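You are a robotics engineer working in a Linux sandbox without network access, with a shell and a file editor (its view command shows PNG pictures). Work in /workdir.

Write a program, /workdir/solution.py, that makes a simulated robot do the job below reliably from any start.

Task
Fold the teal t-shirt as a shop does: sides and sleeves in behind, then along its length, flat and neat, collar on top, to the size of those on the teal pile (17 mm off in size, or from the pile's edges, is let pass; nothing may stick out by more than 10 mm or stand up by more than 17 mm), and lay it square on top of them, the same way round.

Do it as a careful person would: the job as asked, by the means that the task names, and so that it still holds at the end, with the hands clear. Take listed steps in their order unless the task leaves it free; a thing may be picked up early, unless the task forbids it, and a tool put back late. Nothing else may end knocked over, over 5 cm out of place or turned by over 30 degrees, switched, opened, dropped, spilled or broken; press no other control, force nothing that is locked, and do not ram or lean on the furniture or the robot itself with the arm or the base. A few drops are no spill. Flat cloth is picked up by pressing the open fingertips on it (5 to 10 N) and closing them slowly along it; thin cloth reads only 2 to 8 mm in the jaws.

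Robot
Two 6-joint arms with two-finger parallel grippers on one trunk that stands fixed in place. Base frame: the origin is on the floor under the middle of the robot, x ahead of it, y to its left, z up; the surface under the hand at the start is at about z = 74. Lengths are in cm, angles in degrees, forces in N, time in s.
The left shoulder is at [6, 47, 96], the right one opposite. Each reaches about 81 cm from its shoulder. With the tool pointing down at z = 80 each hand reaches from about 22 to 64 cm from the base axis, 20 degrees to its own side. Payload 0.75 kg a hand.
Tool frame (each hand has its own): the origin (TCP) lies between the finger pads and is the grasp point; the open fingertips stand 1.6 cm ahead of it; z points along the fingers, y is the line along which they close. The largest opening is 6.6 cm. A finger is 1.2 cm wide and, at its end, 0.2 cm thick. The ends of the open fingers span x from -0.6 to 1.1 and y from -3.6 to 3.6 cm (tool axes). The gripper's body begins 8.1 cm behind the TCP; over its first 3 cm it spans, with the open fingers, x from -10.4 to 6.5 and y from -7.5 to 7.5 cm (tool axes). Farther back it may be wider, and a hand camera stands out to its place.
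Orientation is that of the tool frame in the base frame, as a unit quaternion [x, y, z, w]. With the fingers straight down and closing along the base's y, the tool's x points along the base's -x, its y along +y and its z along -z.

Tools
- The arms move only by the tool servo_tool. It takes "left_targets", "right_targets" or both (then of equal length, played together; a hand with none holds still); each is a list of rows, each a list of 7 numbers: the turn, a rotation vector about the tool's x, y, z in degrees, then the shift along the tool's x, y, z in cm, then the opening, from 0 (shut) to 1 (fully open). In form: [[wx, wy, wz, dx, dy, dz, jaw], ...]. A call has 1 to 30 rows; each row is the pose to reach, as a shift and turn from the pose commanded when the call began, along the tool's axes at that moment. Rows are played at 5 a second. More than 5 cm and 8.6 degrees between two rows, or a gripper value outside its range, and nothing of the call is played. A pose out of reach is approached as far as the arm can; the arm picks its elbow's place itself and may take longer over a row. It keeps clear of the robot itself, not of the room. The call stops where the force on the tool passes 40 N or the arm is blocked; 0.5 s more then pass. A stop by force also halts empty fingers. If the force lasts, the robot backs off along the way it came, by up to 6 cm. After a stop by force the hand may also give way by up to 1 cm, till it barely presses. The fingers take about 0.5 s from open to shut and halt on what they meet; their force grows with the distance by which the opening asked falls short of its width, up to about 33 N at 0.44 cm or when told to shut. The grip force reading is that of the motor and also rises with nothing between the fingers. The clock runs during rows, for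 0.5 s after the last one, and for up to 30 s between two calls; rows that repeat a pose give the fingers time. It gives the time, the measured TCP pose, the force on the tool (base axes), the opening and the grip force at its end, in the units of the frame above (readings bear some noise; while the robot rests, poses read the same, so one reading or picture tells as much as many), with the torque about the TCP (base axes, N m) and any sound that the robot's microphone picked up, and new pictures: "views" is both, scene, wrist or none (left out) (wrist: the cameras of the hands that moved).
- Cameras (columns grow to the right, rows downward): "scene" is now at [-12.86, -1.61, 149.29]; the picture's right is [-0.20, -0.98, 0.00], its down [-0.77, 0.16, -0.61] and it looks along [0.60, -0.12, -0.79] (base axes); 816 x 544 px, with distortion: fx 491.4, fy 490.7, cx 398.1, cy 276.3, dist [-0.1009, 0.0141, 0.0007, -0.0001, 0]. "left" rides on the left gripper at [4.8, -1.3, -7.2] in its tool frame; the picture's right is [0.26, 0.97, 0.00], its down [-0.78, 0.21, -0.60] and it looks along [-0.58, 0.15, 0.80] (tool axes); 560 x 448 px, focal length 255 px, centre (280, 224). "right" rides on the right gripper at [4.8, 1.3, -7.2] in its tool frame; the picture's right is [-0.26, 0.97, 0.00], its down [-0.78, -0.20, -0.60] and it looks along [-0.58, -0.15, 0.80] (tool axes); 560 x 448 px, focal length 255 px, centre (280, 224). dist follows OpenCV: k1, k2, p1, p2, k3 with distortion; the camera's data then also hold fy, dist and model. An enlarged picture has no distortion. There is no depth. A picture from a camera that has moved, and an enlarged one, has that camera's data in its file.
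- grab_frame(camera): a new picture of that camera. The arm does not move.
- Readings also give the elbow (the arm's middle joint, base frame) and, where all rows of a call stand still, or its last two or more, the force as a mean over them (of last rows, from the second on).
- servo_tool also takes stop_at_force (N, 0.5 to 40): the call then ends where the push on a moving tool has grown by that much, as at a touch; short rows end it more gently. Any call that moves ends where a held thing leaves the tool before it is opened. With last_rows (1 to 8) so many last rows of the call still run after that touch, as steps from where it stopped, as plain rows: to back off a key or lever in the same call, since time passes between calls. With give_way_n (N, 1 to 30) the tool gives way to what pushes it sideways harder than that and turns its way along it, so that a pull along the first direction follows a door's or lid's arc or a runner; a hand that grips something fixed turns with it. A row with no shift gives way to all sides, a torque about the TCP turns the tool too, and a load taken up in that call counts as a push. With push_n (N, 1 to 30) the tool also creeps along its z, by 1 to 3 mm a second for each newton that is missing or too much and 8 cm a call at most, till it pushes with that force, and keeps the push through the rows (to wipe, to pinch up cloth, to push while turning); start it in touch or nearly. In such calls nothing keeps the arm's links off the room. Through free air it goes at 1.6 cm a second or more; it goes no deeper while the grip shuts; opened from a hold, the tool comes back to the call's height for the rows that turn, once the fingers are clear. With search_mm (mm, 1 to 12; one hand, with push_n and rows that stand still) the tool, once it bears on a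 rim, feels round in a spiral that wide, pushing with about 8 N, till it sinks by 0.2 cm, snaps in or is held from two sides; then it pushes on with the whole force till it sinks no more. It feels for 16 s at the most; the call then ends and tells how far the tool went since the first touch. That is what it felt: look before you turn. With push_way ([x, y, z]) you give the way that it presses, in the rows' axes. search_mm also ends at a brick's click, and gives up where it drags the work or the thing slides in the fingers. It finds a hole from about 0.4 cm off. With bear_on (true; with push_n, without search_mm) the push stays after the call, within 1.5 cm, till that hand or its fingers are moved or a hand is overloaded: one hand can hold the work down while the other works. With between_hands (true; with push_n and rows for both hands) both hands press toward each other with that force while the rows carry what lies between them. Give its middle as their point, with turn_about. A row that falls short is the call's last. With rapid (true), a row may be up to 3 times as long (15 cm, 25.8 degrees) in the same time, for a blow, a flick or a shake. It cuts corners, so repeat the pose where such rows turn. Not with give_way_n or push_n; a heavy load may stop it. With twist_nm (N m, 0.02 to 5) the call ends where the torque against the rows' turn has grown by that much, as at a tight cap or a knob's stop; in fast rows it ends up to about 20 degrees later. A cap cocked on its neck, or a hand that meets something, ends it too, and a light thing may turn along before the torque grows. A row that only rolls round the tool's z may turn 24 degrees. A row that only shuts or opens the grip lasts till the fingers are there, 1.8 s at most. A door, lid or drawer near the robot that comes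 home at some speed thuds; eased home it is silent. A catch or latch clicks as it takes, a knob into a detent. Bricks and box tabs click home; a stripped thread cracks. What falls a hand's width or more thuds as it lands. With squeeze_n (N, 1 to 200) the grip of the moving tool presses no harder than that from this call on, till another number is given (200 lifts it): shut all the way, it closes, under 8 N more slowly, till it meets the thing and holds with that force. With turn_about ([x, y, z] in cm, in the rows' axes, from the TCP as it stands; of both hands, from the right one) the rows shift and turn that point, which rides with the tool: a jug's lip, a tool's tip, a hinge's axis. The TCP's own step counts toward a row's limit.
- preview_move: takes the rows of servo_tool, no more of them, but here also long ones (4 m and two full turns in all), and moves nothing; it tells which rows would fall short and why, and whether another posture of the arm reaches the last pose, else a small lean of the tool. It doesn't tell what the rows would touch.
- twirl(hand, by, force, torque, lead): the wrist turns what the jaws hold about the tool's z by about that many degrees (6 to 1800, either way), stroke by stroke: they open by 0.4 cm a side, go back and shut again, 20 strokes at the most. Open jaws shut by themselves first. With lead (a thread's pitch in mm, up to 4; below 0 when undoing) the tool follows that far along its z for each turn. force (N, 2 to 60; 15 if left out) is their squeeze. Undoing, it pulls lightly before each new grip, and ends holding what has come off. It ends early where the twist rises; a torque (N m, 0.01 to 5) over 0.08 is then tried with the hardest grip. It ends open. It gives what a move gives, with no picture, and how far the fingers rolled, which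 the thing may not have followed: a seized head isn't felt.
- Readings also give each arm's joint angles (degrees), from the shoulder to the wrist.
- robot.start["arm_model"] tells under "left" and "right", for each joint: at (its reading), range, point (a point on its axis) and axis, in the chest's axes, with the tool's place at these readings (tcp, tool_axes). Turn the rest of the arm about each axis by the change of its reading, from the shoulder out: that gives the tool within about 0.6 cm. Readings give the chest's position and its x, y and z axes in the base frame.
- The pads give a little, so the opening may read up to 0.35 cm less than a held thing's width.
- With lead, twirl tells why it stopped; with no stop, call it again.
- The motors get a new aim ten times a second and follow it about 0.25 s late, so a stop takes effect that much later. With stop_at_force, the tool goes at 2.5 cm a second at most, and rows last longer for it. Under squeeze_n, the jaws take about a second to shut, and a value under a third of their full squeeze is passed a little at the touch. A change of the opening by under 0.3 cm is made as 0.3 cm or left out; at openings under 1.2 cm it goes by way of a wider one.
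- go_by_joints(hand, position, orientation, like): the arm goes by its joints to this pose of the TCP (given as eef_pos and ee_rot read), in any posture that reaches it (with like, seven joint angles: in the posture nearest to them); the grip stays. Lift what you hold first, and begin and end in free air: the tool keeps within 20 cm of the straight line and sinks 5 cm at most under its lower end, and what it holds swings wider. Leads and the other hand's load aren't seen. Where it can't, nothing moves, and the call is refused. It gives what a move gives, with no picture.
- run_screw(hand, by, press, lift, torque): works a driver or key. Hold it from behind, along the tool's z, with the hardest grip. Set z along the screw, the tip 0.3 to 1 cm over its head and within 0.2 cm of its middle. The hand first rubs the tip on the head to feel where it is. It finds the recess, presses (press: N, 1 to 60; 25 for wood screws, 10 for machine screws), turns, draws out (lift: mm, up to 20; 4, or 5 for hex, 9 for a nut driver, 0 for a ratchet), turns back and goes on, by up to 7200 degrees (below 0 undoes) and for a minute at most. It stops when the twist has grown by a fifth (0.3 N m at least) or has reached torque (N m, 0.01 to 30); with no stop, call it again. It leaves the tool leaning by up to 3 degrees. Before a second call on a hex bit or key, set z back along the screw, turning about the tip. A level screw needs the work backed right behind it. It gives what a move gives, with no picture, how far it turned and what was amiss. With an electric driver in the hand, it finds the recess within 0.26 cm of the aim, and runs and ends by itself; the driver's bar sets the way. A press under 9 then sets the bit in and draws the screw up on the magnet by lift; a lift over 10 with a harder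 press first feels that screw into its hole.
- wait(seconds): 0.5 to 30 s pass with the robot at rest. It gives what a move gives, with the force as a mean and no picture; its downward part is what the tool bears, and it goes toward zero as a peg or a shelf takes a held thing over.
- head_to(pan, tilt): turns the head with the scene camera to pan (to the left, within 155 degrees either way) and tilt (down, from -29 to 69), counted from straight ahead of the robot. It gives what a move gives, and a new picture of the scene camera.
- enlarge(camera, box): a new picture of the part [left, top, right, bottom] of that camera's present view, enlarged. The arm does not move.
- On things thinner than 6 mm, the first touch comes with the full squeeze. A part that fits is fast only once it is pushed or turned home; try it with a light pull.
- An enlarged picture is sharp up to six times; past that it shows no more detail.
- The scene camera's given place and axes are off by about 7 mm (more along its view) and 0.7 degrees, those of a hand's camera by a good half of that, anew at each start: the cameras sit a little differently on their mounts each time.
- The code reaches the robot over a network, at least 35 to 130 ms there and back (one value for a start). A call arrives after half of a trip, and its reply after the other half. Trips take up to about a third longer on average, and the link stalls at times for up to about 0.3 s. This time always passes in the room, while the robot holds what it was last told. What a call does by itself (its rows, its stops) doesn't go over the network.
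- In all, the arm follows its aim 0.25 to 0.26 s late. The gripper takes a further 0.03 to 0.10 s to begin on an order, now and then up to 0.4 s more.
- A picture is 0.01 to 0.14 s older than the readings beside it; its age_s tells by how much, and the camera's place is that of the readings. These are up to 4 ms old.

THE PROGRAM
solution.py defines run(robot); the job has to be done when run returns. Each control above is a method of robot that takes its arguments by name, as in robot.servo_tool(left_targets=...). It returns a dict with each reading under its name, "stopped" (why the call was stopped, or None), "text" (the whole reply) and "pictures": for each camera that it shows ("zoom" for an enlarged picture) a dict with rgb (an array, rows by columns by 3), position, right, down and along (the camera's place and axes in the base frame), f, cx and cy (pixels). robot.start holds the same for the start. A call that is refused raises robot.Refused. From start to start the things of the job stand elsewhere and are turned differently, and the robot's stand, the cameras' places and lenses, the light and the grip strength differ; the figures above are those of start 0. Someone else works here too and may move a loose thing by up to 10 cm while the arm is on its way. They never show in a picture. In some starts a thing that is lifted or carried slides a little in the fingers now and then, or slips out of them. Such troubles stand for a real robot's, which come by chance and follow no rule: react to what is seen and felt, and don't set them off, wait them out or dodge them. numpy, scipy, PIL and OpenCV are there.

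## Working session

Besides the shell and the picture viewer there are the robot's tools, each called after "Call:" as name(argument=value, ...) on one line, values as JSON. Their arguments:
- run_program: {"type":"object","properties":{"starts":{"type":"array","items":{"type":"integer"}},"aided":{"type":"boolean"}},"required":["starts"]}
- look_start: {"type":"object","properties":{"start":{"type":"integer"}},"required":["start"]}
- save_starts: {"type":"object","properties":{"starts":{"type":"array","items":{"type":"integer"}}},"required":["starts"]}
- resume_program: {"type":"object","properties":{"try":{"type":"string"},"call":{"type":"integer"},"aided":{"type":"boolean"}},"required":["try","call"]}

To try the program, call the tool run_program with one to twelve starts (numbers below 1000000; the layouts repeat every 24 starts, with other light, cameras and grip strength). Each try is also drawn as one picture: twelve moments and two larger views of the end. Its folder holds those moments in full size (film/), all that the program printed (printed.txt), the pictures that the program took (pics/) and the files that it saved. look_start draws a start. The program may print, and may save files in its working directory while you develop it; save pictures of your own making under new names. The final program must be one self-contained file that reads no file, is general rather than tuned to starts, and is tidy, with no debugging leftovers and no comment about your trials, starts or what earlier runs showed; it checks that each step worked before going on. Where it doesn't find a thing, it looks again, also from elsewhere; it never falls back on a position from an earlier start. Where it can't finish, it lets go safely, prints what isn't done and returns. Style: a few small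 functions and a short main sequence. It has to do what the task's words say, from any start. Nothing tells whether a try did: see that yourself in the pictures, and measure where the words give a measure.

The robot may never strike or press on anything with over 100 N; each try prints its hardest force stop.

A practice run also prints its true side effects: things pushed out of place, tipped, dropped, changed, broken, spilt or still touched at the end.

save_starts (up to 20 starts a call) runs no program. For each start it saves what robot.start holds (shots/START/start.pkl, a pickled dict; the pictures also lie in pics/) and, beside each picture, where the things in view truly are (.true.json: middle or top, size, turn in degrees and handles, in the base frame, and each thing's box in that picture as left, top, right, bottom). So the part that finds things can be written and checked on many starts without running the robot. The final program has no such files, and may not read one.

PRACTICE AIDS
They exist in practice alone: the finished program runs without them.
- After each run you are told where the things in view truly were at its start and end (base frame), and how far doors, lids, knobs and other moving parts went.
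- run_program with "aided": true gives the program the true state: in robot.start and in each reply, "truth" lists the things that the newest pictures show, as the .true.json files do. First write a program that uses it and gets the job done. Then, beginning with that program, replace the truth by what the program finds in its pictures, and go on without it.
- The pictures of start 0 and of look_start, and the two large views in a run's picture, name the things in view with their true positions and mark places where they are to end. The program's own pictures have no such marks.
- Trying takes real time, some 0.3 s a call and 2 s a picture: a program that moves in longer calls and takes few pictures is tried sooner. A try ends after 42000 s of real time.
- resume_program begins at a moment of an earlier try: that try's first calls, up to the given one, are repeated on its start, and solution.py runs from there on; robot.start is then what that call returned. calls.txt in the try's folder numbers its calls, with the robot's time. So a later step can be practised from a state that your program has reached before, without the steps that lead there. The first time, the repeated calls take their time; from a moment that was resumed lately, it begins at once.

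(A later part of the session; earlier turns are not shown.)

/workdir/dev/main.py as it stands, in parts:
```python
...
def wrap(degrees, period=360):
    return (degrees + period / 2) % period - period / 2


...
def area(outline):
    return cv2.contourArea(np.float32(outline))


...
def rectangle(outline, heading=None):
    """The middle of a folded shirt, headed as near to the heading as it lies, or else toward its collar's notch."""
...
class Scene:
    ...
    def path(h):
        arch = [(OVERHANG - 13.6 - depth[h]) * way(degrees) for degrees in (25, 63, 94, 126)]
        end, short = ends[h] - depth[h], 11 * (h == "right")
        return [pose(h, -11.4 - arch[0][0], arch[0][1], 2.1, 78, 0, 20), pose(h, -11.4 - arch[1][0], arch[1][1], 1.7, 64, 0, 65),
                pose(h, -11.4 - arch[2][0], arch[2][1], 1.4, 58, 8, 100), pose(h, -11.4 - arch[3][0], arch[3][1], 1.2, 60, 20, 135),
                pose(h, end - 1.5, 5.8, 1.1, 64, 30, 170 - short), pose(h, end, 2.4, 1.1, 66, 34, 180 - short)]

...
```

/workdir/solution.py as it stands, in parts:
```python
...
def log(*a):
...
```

View /workdir/tmp/a.jpg

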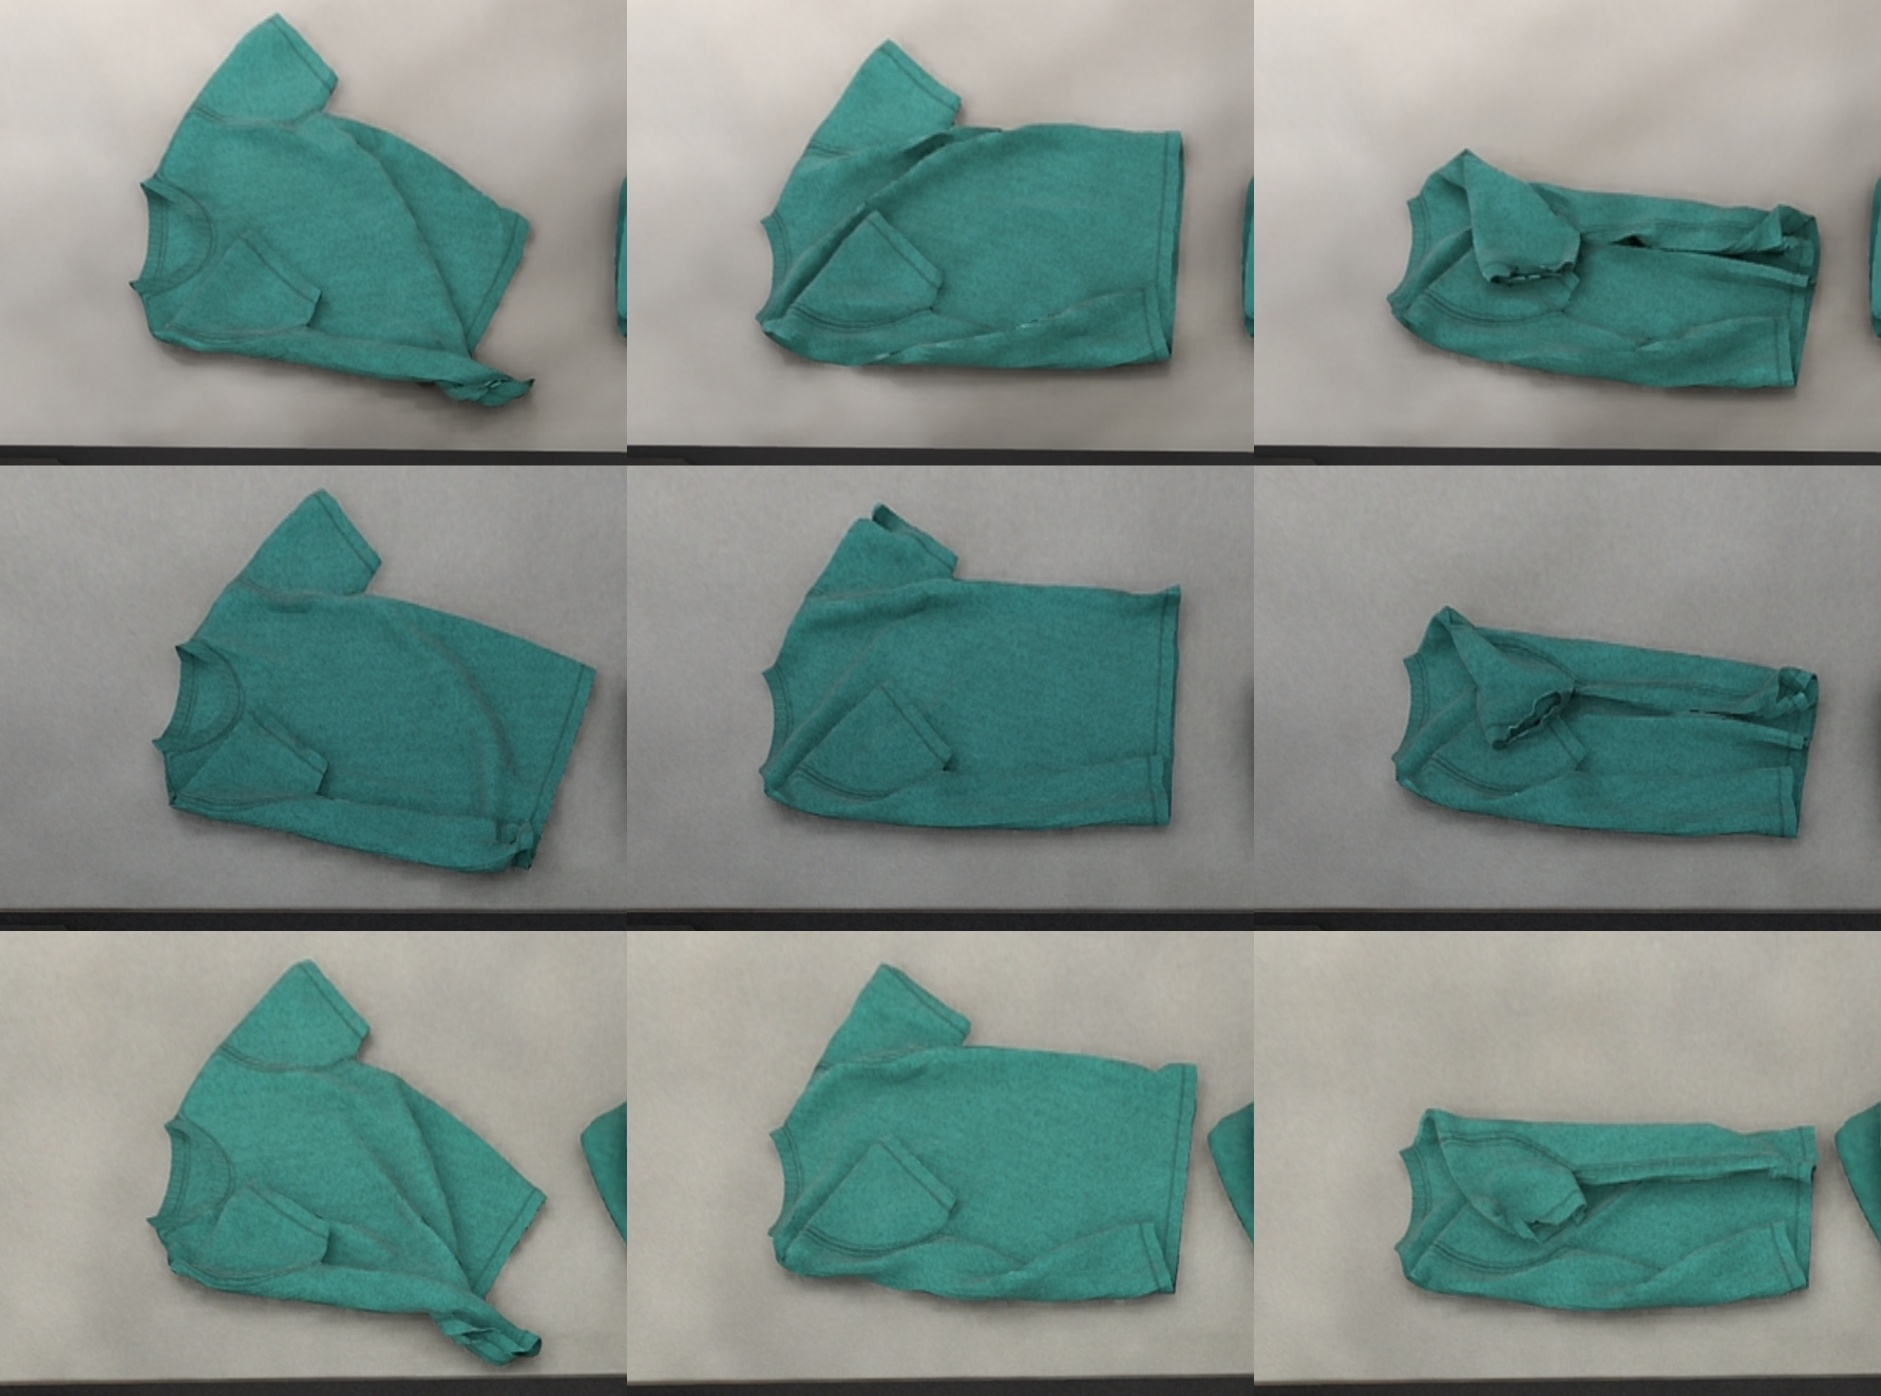

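View /workdir/tmp/b.jpg

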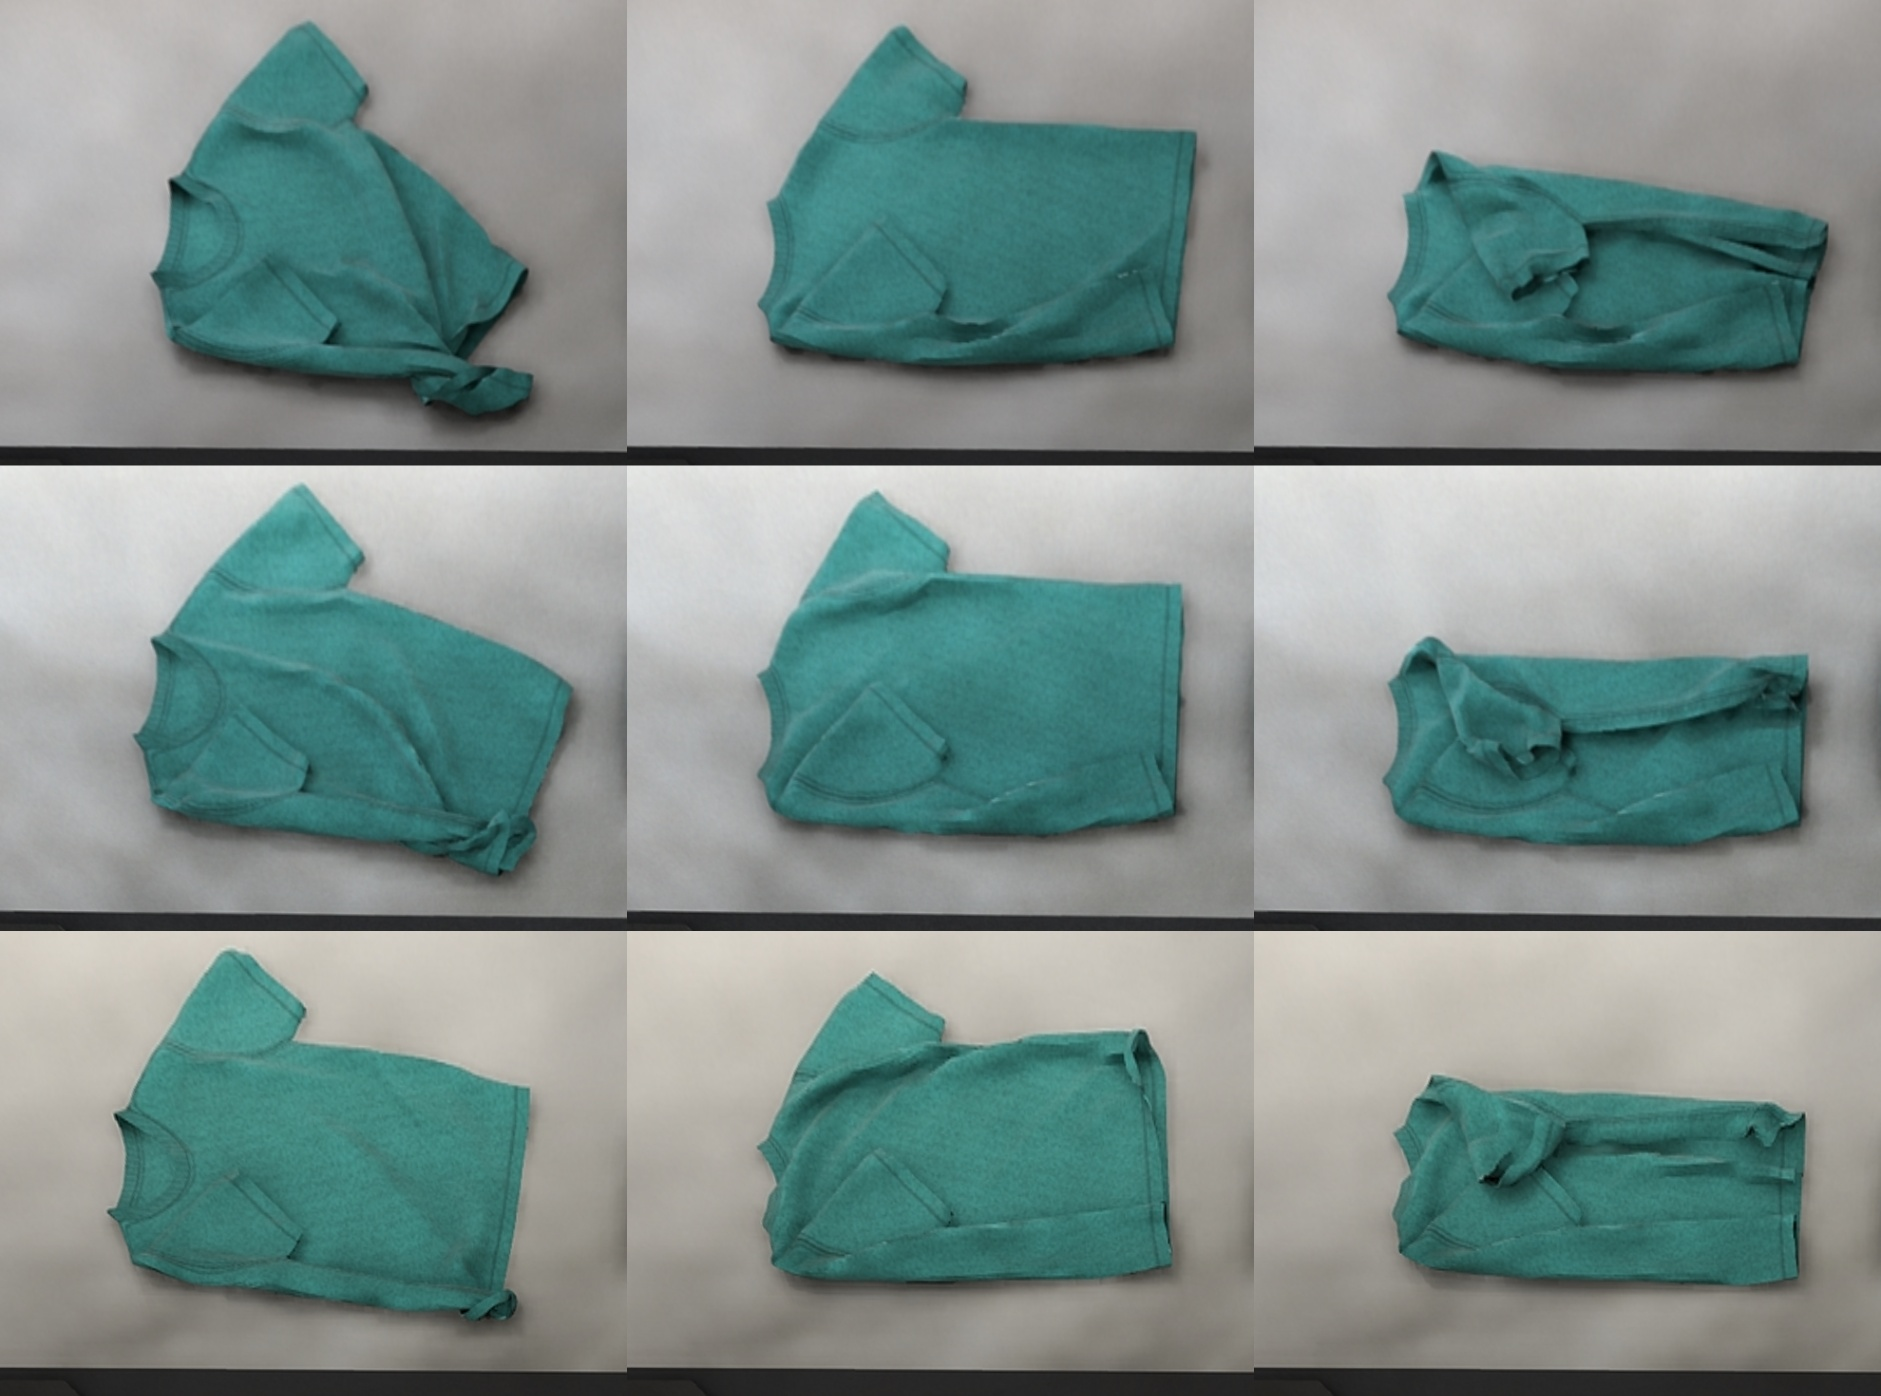

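```bash
cd /workdir; grep -h -E "TRUE|true pile|yoke|depth|held at|tail off" runs/027_start6{2,5}/log.txt | cut -c1-300; sed -n '/depth/,/z_laid/p' runs/027_start62/log.txt | cut -c1-230; python3 -c "
import pickle;print(pickle.load(open('/workdir/runs/027_start62/18_z_laid.pkl','rb'))[1])"
```

```text
[3617|262] 13_z_station TRUE 77.4 [[8.6, -57.4], [8.4, -15.4], [-10.5, -16.3], [-3.9, -59.0]] [  1.24 -58.05] [[-9.1, -17.2], [2.6, -17.8], [-4.2, -47.8], [3.4, -48.4]]
[3737|271] held at {'left': array([  7.74, -40.65]), 'right': array([ -7.11, -41.5 ])}
[3805|274] tail off -0.8812418363860477
[4001|283] 16_z_drawn TRUE 80.7 [[9.2, 5.6], [-11.1, 6.2], [-6.1, -36.0], [6.5, -35.0]] [ -0.95 -35.42] [[-10.3, 6.0], [3.6, 4.5], [-5.9, -24.9], [1.5, -25.4]]
[4001|283] yoke [ -0.61 -36.7 ] -0.3989771404529705 1.0
[4001|283] depth {'left': np.float64(6.75), 'right': np.float64(8.75)}
[4215|293] held at {'left': array([ 6.48, -6.27]), 'right': array([-7.33, -9.2 ])}
[4599|306] 18_z_laid TRUE 82.9 [[8.3, 6.9], [-15.8, 5.7], [-15.2, -10.7], [8.8, -11.9]] [-0.65  9.92] [[-10.2, 6.6], [3.6, 4.3], [0.8, -3.6], [-10.9, 3.7]]
[4811|323] 20_z_laid TRUE 82.2 [[7.2, 7.9], [-15.7, 5.6], [-15.2, -10.7], [8.9, -12.7]] [-0.65  9.92] [[-10.2, 6.6], [3.6, 4.3], [0.8, -3.6], [-10.9, 3.7]]
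[3500|212] 13_z_station TRUE 77.7 [[8.0, -18.3], [-9.0, -17.4], [-11.9, -57.4], [5.3, -60.1]] [ -3.28 -60.43] [[-7.4, -19.1], [2.0, -19.1], [-6.6, -48.3], [0.1, -50.9]]
[3612|220] held at {'left': array([  5.79, -40.05]), 'right': array([ -5.95, -41.17])}
[3688|223] tail off 0.6089400906499165
[3841|231] 16_z_drawn TRUE 80.4 [[8.9, -34.2], [7.9, 6.2], [-8.5, 6.3], [-7.8, -33.7]] [  0.37 -35.43] [[-7.3, 5.8], [3.0, 5.1], [-4.1, -23.5], [2.9, -25.3]]
[3841|231] yoke [  0.52 -36.38] -0.4396360025382222 1.0
[3841|231] depth {'left': np.float64(7.75), 'right': np.float64(6.25)}
[4009|240] held at {'left': array([ 6.15, -7.17]), 'right': array([-6.58, -6.57])}
[4398|253] 18_z_laid TRUE 82.0 [[10.0, -10.1], [7.6, 11.6], [-14.9, 6.3], [-10.7, -10.5]] [-0.3  11.71] [[-8.2, 5.9], [3.2, 4.8], [4.9, -2.1], [-11.2, 6.4]]
[4691|270] 20_z_laid TRUE 81.9 [[10.1, -10.4], [7.5, 11.3], [-15.2, 6.0], [-10.5, -10.8]] [-0.4  11.62] [[-8.3, 5.7], [3.1, 4.9], [4.9, -2.0], [-11.5, 6.4]]
[4906|290] 22_z_laid TRUE 81.9 [[11.0, -10.8], [10.0, 10.9], [-13.0, 7.6], [-9.8, -9.7]] [ 2.22 11.78] [[-6.1, 6.5], [5.1, 4.8], [6.4, -2.3], [-9.6, 7.4]]
[4001|283] depth {'left': np.float64(6.75), 'right': np.float64(8.75)}
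  t=287.1 | l [49.4 21.   8.5] e[-0.   0.3 -0. ] lean1 F[ 1 -1  2] T[0.1  0.13 0.01] o4.77 g0 | r [30.4 20.5  9.2] e[-0.  -0.5 -1.2] lean39 F[ -4 -10   0] T[-0.12  0.02  0.02] o4.80 g0
  t=288.4 | l [49.4 21.   2.3] e[-0.   0.2 -0.2] lean1 F[ 2 -2  2] T[ 0.07  0.14 -0.04] o4.77 g0 | r [30.4 20.5  3. ] e[-0.  -0.6 -1.1] lean38 F[-3 -6  2] T[-0.12  0.02 -0.03] o4.80 g0
  t=289.5 | l [49.5 20.8  0.3] e[-0.1  0.3  0. ] lean1 F[-2  2  7] T[ 0.1   0.3  -0.04] o4.79 g0 | r [30.4 21.1  1.4] e[ 0.2 -0.3 -0.2] lean40 F[-1 -1  4] T[-0.17 -0.03  0.01] o4.80 g0
  t=290.3 | r [30.4 21.1  0.8] e[ 0.2 -0.2  0.4] lean41 F[ 1 -1  5] T[-0.13 -0.04 -0.01] o4.80 g0 right hand out of reach, approached as far as the arm can: row 1 (row 1: joint 2 at its end (1 is at the shoulder); short by 0.5 cm 
  t=292.3 | l [46.9 20.8  0.2] e[0.7 0.1 0.1] lean1 F[ 9 -2 11] T[ 0.09  0.08 -0.04] o0.32 g22 | r [33.7 19.8  1.1] e[-0.8  0.2 -0.1] lean41 F[-1  3  6] T[-0.08  0.02  0.03] o0.15 g33
  t=293.4 | l [47.  21.1  3.2] e[-0.7  0.5 -2.3] lean1 F[ 5 -2 -4] T[ 0.   -0.16 -0.02] o0.32 g22 | r [32.7 19.8  3.2] e[-0.2 -0.4 -2.1] lean41 F[4 9 1] T[ 0.14 -0.05  0.01] o0.15 g33
[4215|293] held at {'left': array([ 6.48, -6.27]), 'right': array([-7.33, -9.2 ])}
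  t=300.0 | l [ 46.6 -15.2   6.6] e[-0.1  0.6 -1.1] lean47 F[-5  7  2] T[ 0.12  0.11 -0.07] o0.28 g20 | r [ 29.3 -11.9   6.6] e[-0.3  0.1 -0.2] lean41 F[0 1 1] T[-0.1   0.01 -0.03] o0.15 g33
  t=300.9 | l [ 46.7 -15.8   7.7] e[-0.2  0.7 -1.9] lean49 F[-5  8  1] T[ 0.06  0.08 -0.07] o0.28 g20 | r [ 29.5 -11.9   6.8] e[-0.5 -0.  -0.4] lean41 F[0 1 2] T[-0.08  0.02 -0.05] o0.15 g33
  t=303.0 | l [ 49.3 -15.9  14.7] e[-0.5  0.5 -4.5] lean57 F[ 6 -6 -2] T[-0.14 -0.14  0.03] o2.98 g0 | r [ 27.  -11.8  13.8] e[-0.3 -0.7 -2.1] lean41 F[ 0 -1 -2] T[ 0.07 -0.06  0.06] o2.95 g0
  t=306.2 | l [24. 64. 38.] e[ 0.1 -0.1 -0.2] lean0 F[-2 -2 -5] T[ 0.1  -0.14  0.  ] o6.58 g0 | r [ 24. -64.  38.] e[-0.4  0.2 -0.7] lean0 F[-3  2 -4] T[-0.07 -0.03 -0.02] o6.59 g0
[4597|306] look 17_check_result area 583 top_z 82.9
[4599|306] 18_z_laid TRUE 82.9 [[8.3, 6.9], [-15.8, 5.7], [-15.2, -10.7], [8.8, -11.9]] [-0.65  9.92] [[-10.2, 6.6], [3.6, 4.3], [0.8, -3.6], [-10.9, 3.7]]
{'name': 'teal t-shirt', 'centre': [40.3, -6.1, 78.3], 'corners': [[29.6, -15.0, 79.3], [53.7, -14.8, 74.4], [53.8, 1.6, 75.0], [29.8, 3.8, 79.8]], 'top_z': 82.9, 'own_corners': [[48.1, -15.5, 74.2], [34.4, -12.6, 78.8], [37.5, -4.8, 78.7], [48.9, -12.6, 75.7]], 'lies_open': 0.37, 'neck': [38.4, -18.4, 78.3]}
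```

```bash
cd /workdir; for s in 62 63 64 65 66 67 68 69 70 71 73 74; do echo == $s; grep -E "flat|TROUBLE|diag|MISS|span" runs/027_start$s/log.txt | cut -c1-170; done; python3 - <<'E'
import cv2,glob,numpy as np
ims=[]
for s in (62,65,66,69,68,70,74):
    fs=sorted(glob.glob(f'runs/027_start{s}/*_fold_sides.png'))
    if not fs: continue
    n=int(fs[0].split('/')[-1][:2]); 
    for f in (glob.glob(f'runs/027_start{s}/{n-1:02d}_*.png')[0],fs[0]):
        im=cv2.imread(f)[170:720,50:760].copy(); cv2.putText(im,f[5:],(5,20),0,.7,(0,0,255),2); ims.append(im)
while len(ims)%4: ims.append(ims[0]*0)
cv2.imwrite('tmp/a.jpg',cv2.resize(np.vstack([np.hstack(ims[i:i+4]) for i in range(0,len(ims),4)]),None,fx=.66,fy=.66))
E
```

```text
== 62
[1506|140] span 49.183555360443236 47.183555360443236
[1830|150] diag [50.23 37.39] 37.55250257710607 0.9878048780487805
[2107|159] span 36.13622986288127 35.13622986288127
[2416|173] flat [44.06 41.36] [84.45 62.75 75.77  0.98  0.95  1.  ] [-10.84   1.89] face 0.042 umin -14.1 True False
[2711|190] span 38.4 35.31181985253475
[3080|208] flat [40.47 41.72] [86.72 87.97 84.13  1.    0.97  1.  ] [0.69 0.12] face 0.007 umin -9.4 True True
== 63
[864|96] MISS ['left']
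[1420|121] span 43.691363296223756 41.691363296223756
[1733|132] diag [48.31 40.6 ] 38.775435929867086 0.6829268292682927
[1733|132] TROUBLE the shirt does not open
[2254|161] span 44.54345204295212 42.54345204295212
[2468|171] diag [51.11 39.18] 49.29530859319315 0.8170731707317073
[2624|179] MISS ['left']
[2782|186] span 39.54722496438873 38.54722496438873
[3042|199] flat [46.24 43.45] [89.91 83.96 74.95  0.83  0.65  0.97] [-12.93  -0.3 ] face 0.016 umin -18.2 False False
[3042|199] TROUBLE the shirt does not lie flat
[3076|208] MISS ['left']
[3140|215] MISS ['left']
[3612|240] span 48.48576969311365 46.48576969311365
[3842|250] diag [55.23 35.93] 40.36754339771332 0.7926829268292683
[4037|258] MISS ['left']
[4233|265] span 38.7454785432012 37.7454785432012
[4489|278] flat [47.61 39.84] [ 85.23 104.09  68.32   0.79   0.5    1.  ] [-20.05  10.49] face 0.006 umin -21.0 False False
[4489|278] TROUBLE the shirt does not lie flat
[4518|286] MISS ['left']
[4578|293] MISS ['left']
[4666|300] MISS ['left']
[4692|302] TROUBLE the fingers miss the cloth
== 64
[1355|182] MISS ['right']
[1552|189] span 47.31501143435636 45.31501143435636
[1861|199] diag [50.21 37.54] 40.774909290558284 0.975609756097561
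[2104|207] span 36.87525286054876 35.87525286054876
[2383|220] flat [42.71 41.45] [87.79 84.81 88.86  1.    1.    1.  ] [-3.11  1.29] face 0.035 umin -13.9 True False
[2418|229] MISS ['right']
[2478|236] MISS ['right']
[2746|252] span 38.4 34.43436444935218
[3076|268] flat [41.69 41.86] [90.7  91.33 88.33  1.    1.    0.97] [-0.44  1.42] face 0.005 umin -8.8 True False
[3175|277] MISS ['right']
[3343|284] MISS ['right']
[3491|291] span 35 33.54065863905989
[3698|304] flat [44.4  38.37] [80.15 82.83 73.15  0.88  1.    0.97] [-2.07  1.94] face 0.046 umin -10.4 True False
[3763|312] MISS ['right']
[3856|320] MISS ['right']
[4155|337] span 38.4 34.12162787950262
[4477|353] flat [41.96 41.72] [86.18 85.66 73.46  1.    0.97  0.97] [-0.49  1.96] face 0.011 umin -8.7 True False
[4564|361] MISS ['right']
[4739|369] span 35 33.87055105273766
[4933|382] flat [45.66 39.41] [85.95 93.41 73.74  0.79  1.    0.97] [-0.98  3.78] face 0.004 umin -15.3 True False
[4995|390] MISS ['right']
[5130|397] span 35 32.4113378348618
[5273|410] flat [45.14 38.1 ] [75.78 84.51 72.31  0.98  1.    1.  ] [2.37 3.58] face 0.027 umin -10.9 True True
[5301|419] MISS ['right']
[5352|427] MISS ['right']
[5584|448] span 38.4 33.40690957751485
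[5790|463] TROUBLE the sides do not fold
== 65
[1368|97] span 44.92200755956618 42.92200755956618
[1686|108] diag [50.33 33.83] 38.89305582864664 1.0
[2058|120] span 35 33.0522298874744
[2330|133] flat [44.83 38.32] [76.54 69.89 75.34  1.    1.    0.97] [-3.01  0.  ] face 0.060 umin -11.6 True True
[2692|154] span 38.4 37.43148078757638
[3021|170] flat [41.71 41.68] [87.66 88.19 87.27  0.98  0.97  0.97] [-0.61  0.36] face 0.009 umin -10.0 True True
== 66
[1434|110] span 47.54533621347707 45.54533621347707
[1719|121] diag [49.3  36.49] 36.39902317054189 1.0
[1977|129] span 35 33.61707554754381
[2284|142] flat [43.6  39.12] [82.05 52.81 77.26  0.98  1.    0.97] [-13.13   2.46] face 0.050 umin -15.1 True False
[2641|164] span 38.4 34.87355110163642
[2989|180] flat [41.7  40.64] [86.02 84.52 87.58  0.95  0.97  1.  ] [-0.41 -0.18] face 0.006 umin -10.0 True True
[3665|253] TROUBLE the pile cannot be made out
[4097|279] TROUBLE the pile cannot be made out
[4593|306] TROUBLE the pile cannot be made out
== 67
[694|70] TROUBLE the pile cannot be made out
[721|84] MISS ['left']
[752|90] MISS ['left']
[774|98] MISS ['left']
[777|99] TROUBLE the fingers miss the cloth
[809|112] MISS ['left']
[829|118] MISS ['left']
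[847|126] MISS ['left']
[850|127] TROUBLE the fingers miss the cloth
[1425|152] TROUBLE the pile cannot be made out
[2035|182] TROUBLE the pile cannot be made out
[2064|196] MISS ['left']
[2088|202] MISS ['left']
[2116|210] MISS ['left']
[2120|211] TROUBLE the fingers miss the cloth
[2572|237] TROUBLE the pile cannot be made out
[3068|262] TROUBLE the pile cannot be made out
[3542|288] TROUBLE the pile cannot be made out
[3572|302] MISS ['left']
[3600|310] MISS ['left']
[3628|318] MISS ['left']
[3634|320] TROUBLE the fingers miss the cloth
[3671|333] MISS ['left']
[3697|340] MISS ['left']
[3724|347] MISS ['left']
[3731|349] TROUBLE the fingers miss the cloth
[3767|362] MISS ['left']
[3789|369] MISS ['left']
[3816|377] MISS ['left']
[3821|378] TROUBLE the fingers miss the cloth
[4486|408] TROUBLE the pile cannot be made out
[5100|442] TROUBLE the pile cannot be made out
== 68
[1336|99] span 48.18866456799518 46.18866456799518
[1644|109] diag [50.67 36.37] 36.831228546177016 0.975609756097561
[1911|117] span 35.58761554780337 34.58761554780337
[2210|130] flat [44.54 39.92] [79.83 39.88 71.23  0.98  0.65  1.  ] [-16.3    6.47] face 0.035 umin -13.1 False False
[2210|130] TROUBLE the shirt does not lie flat
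[2754|156] span 49.24065136368392 47.24065136368392
[3042|166] diag [50.45 37.8 ] 35.78327496478906 0.975609756097561
[3257|174] span 36.23515420273454 35.23515420273454
[3521|187] flat [45.13 40.72] [ 81.49 117.95  75.27   1.     0.5    1.  ] [-7.49 17.22] face 0.033 umin -13.5 False False
[3521|187] TROUBLE the shirt does not lie flat
[4041|211] span 48.739162834067095 46.739162834067095
[4369|222] diag [48.98 36.2 ] 34.67190139448293 0.9512195121951219
[4732|234] span 35 32.85817106988128
[5128|252] flat [44.72 39.1 ] [79.48 50.07 77.42  1.    1.    0.97] [-13.65   4.13] face 0.033 umin -13.0 True False
[5319|269] span 38.4 33.355543429497075
[5508|284] flat [42.12 41.64] [84.13 85.96 83.33  1.    1.    1.  ] [ 1.14 -0.38] face 0.006 umin -9.8 True True
[5925|361] TROUBLE the pile does not go up to the shirt
== 69
[1439|104] span 45.6531972462031 43.6531972462031
[1774|115] diag [50.32 37.49] 40.70392277156118 0.9390243902439024
[2038|124] span 36.8962119943389 35.8962119943389
[2324|137] flat [45.46 40.67] [78.04 67.17 73.82  1.    0.93  1.  ] [-5.95 -1.1 ] face 0.036 umin -12.2 True True
[2657|158] span 39.0 38.32124740345784
[2987|175] flat [41.34 42.02] [89.31 90.09 89.05  0.98  1.    0.97] [-0.59 -0.7 ] face 0.009 umin -10.8 True True
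[3559|243] TROUBLE the pile cannot be made out
[3998|269] TROUBLE the pile cannot be made out
[4669|300] TROUBLE the pile cannot be made out
== 70
[1464|118] span 46.75814673145472 44.75814673145472
[1750|128] diag [45.24 41.4 ] 48.77398876283824 0.9878048780487805
[2105|140] span 38.165833811911895 37.165833811911895
[2362|154] flat [43.76 44.44] [87.43 87.91 82.09  1.    0.57  1.  ] [-5.31  0.63] face 0.036 umin -13.1 False False
[2362|154] TROUBLE the shirt does not lie flat
[2886|179] span 47.20091754201651 45.20091754201651
[3135|189] diag [49.66 39.46] 42.04319969703362 0.975609756097561
[3327|197] span 38.13300043825496 37.13300043825496
[3560|210] flat [44.28 43.87] [86.22 78.53 84.4   1.    0.97  1.  ] [-5.25 -0.09] face 0.038 umin -13.6 True False
[3621|219] MISS ['right']
[3916|238] span 38.4 36.49245056471733
[4253|255] flat [41.9  41.79] [88.27 93.93 83.83  0.98  0.82  0.97] [1.7  2.21] face 0.014 umin -9.3 True True
[4374|265] MISS ['right']
[4600|273] MISS ['right']
[5259|351] TROUBLE the pile cannot be made out
== 71
[711|58] TROUBLE the pile cannot be made out
[1405|92] TROUBLE the pile cannot be made out
[1988|122] TROUBLE the pile cannot be made out
[2696|153] TROUBLE the pile cannot be made out
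[3296|183] TROUBLE the pile cannot be made out
[3812|213] TROUBLE the pile cannot be made out
[4218|239] TROUBLE the pile cannot be made out
[4710|269] TROUBLE the pile cannot be made out
== 73
[1268|110] span 42.48744334006248 40.48744334006248
[1604|120] diag [52.29 34.85] 40.48046946857237 0.9878048780487805
[1945|131] span 36.547708086747164 35.547708086747164
[2190|145] flat [44.41 40.83] [76.94 59.15 71.02  1.    0.95  1.  ] [-5.21  2.1 ] face 0.037 umin -9.9 True False
[2427|161] span 38.4 34.8333322346897
[2722|177] flat [43.03 41.5 ] [79.56 94.72 79.25  1.    0.88  0.97] [3.39 3.78] face 0.014 umin -8.8 True False
[2849|187] span 35 33.918076168588996
[3072|199] flat [46.23 42.06] [87.33 86.01 83.84  0.98  0.97  1.  ] [-0.43  1.78] face 0.059 umin -15.6 True False
[3337|216] span 38.4 36.10558020350839
[3634|232] flat [44.2  41.85] [80.61 87.66 77.22  1.    1.    1.  ] [3.71 3.19] face 0.028 umin -10.1 True True
[3871|248] span 38.4 35.7951243348875
[4186|265] flat [43.66 41.86] [84.76 88.48 77.01  0.93  1.    1.  ] [0.47 2.66] face 0.068 umin -11.7 True True
[4428|281] span 38.4 35.5746970016675
[4753|298] flat [44.65 41.12] [76.31 89.46 68.93  1.    1.    0.97] [5.04 4.46] face 0.027 umin -9.7 True False
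[5053|320] span 38.4 35.17402291879691
[5259|337] TROUBLE the sides do not fold
== 74
[1327|106] span 42.58966815733352 40.58966815733352
[1625|116] diag [44.37 33.3 ] 55.182354274402826 0.9634146341463414
[1997|128] span 35 31.814923750941453
[2287|141] flat [44.   38.21] [74.88 30.1  70.44  1.    0.68  0.97] [-13.7    5.66] face 0.031 umin -10.6 False False
[2287|141] TROUBLE the shirt does not lie flat
[2998|171] span 44.47669437913647 42.47669437913647
[3319|182] diag [47.83 34.39] 39.95566757621794 0.926829268292683
[3641|194] span 35 31.797577016707987
[3919|206] flat [42.78 37.12] [ 81.29 123.32  81.48   1.     0.5    1.  ] [-6.23 12.4 ] face 0.040 umin -11.1 False False
[3919|206] TROUBLE the shirt does not lie flat
[4511|233] span 45.66582463680872 43.66582463680872
[4775|243] diag [46.35 34.53] 37.672133220891226 0.9634146341463414
[5034|255] span 35 30.400544208478443
[5246|269] flat [40.19 35.44] [91.7  96.92 86.31  1.    0.5   1.  ] [-8.96 16.86] face 0.039 umin -14.0 False False
[5246|269] TROUBLE the shirt does not lie flat
```

View /workdir/tmp/a.jpg

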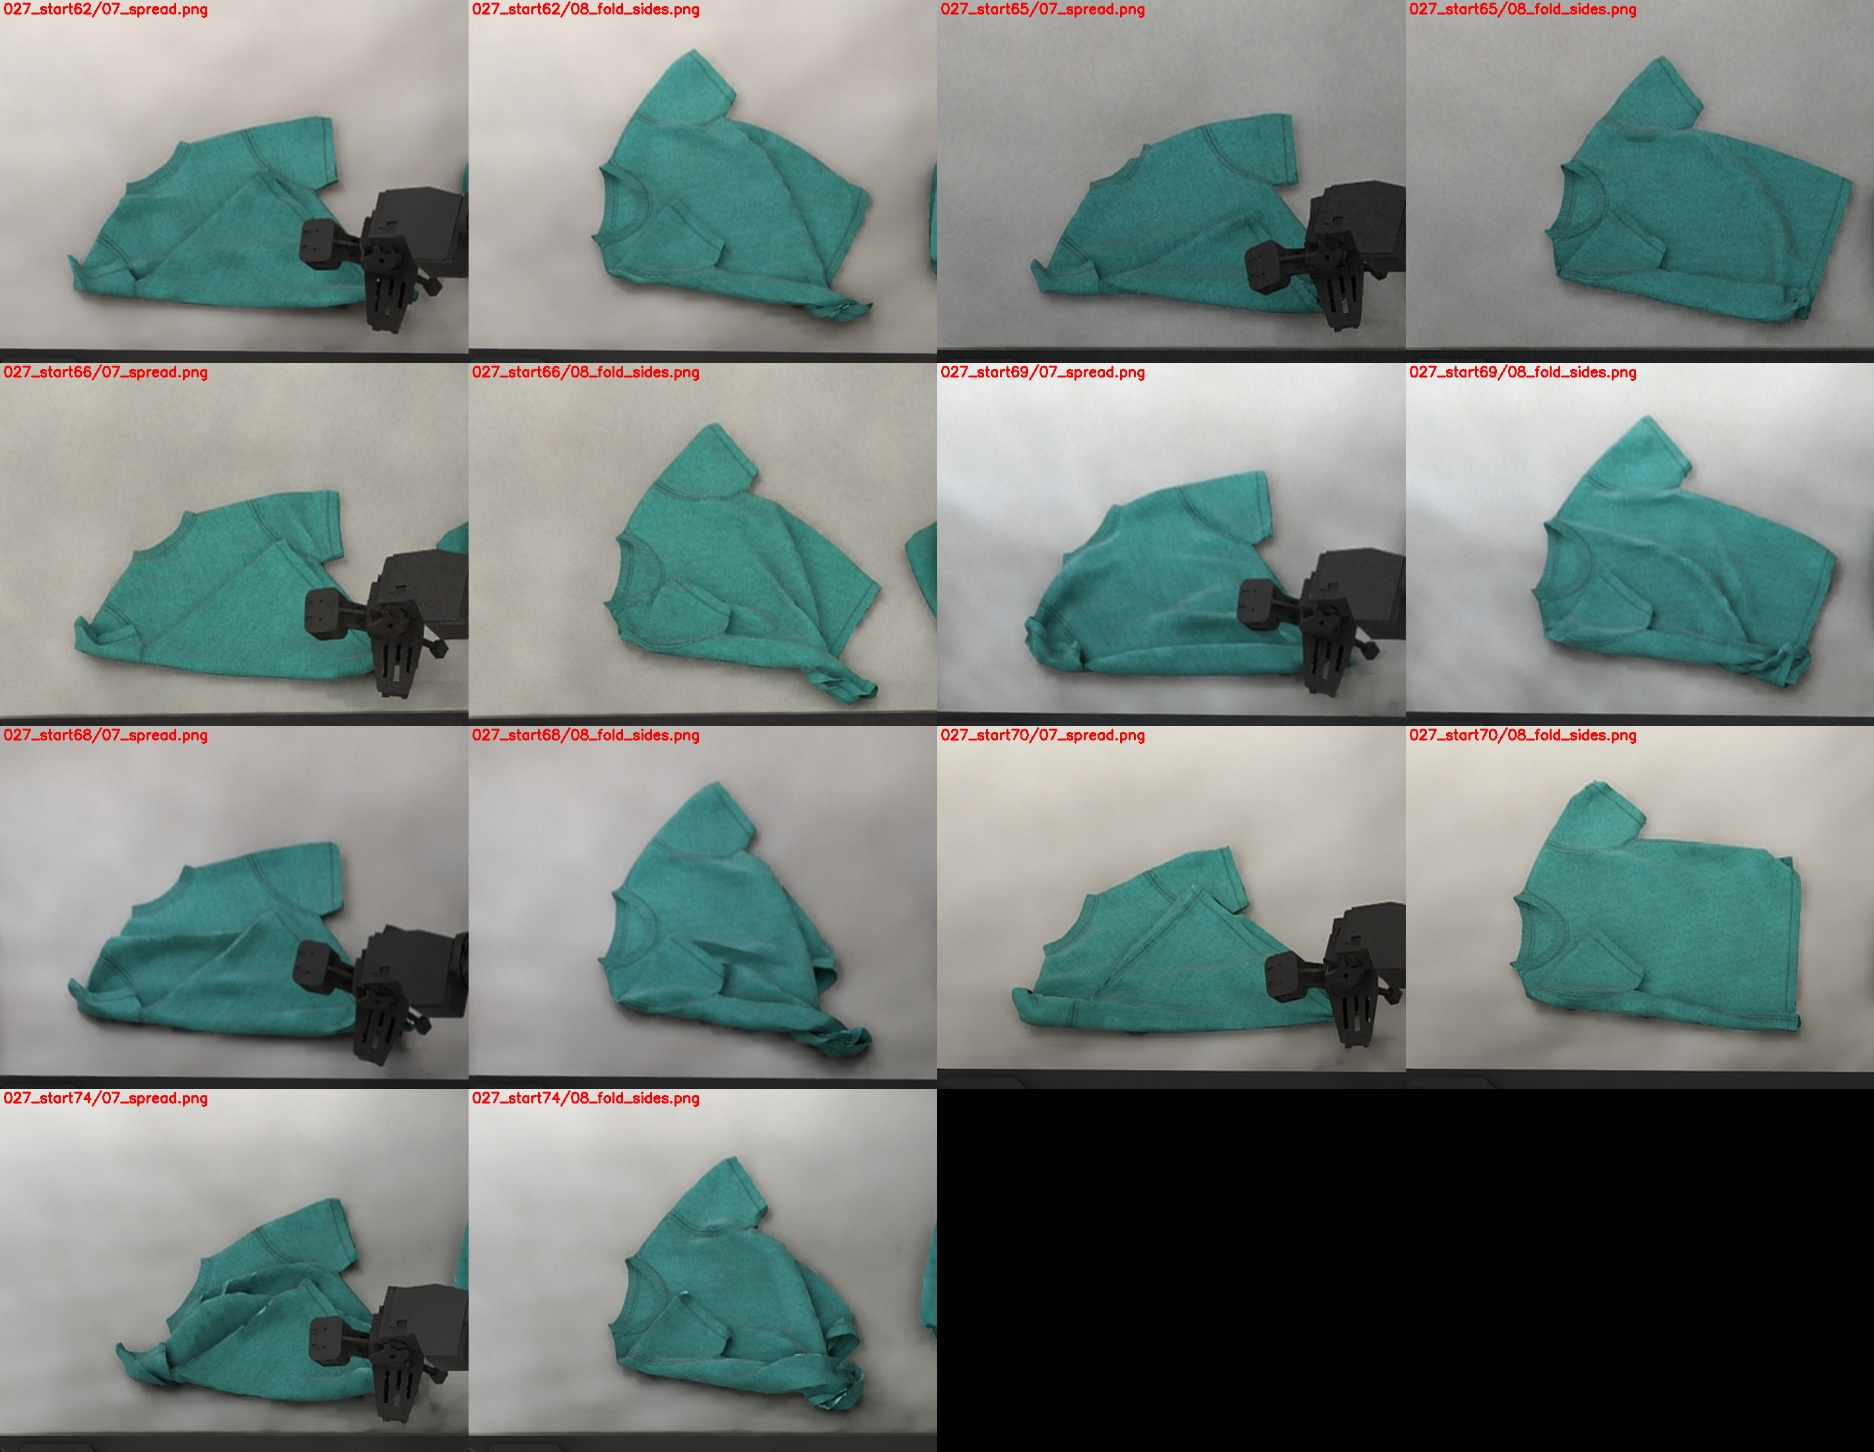

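```bash
cd /workdir; grep -l "PILE MOVED" runs/*/log.txt | head; grep -h "PILE MOVED" runs/*/log.txt | head; cp dev/main.py dev/main_sidepush.py; cat > tmp/notch.py <<'E'
import sys,os,glob,pickle,re,numpy as np
os.chdir('/workdir/tmp'); sys.path.insert(0,'/workdir')
import solution as S
bad=n=0
for d in sorted(glob.glob('/workdir/runs/028_*')):
    hs=[float(l.split()[-1]) for l in open(d+'/log.txt') if 'SLABS' in l]
    for f,h in zip(sorted(glob.glob(d+'/*_pile.pkl')),hs):
        o,s,cam,_=pickle.load(open(f,'rb')); o=o+(cam[:2]-o)*1.8/(cam[2]-74)
        F=S.rectangle(o); n+=1
        if abs(S.wrap(F.heading-h))>10: bad+=1; print(f[-25:],round(F.heading),h,F.origin.round(),round(S.area(o)))
print(bad,n)
E
python3 tmp/notch.py
```

```text
runs/018_start54/log.txt
runs/021_start54/log.txt
runs/023_start54/log.txt
runs/024_start54/log.txt
runs/025_start54/log.txt
runs/026_start54/log.txt
[1919] PILE MOVED [ 1.84 -0.51]
[10] PILE MOVED [ 1.69 -0.51]
[9] PILE MOVED [ 1.69 -0.51]
[12] PILE MOVED [ 1.69 -0.51]
[10] PILE MOVED [ 1.69 -0.51]
[11] PILE MOVED [ 1.69 -0.51]
s/028_start10/07_pile.pkl -55 -103.8 [35. -9.] 397
s/028_start20/06_pile.pkl 1 -61.1 [ 41. -40.] 413
s/028_start21/06_pile.pkl -28 -60.5 [ 42. -45.] 400
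3 284
```

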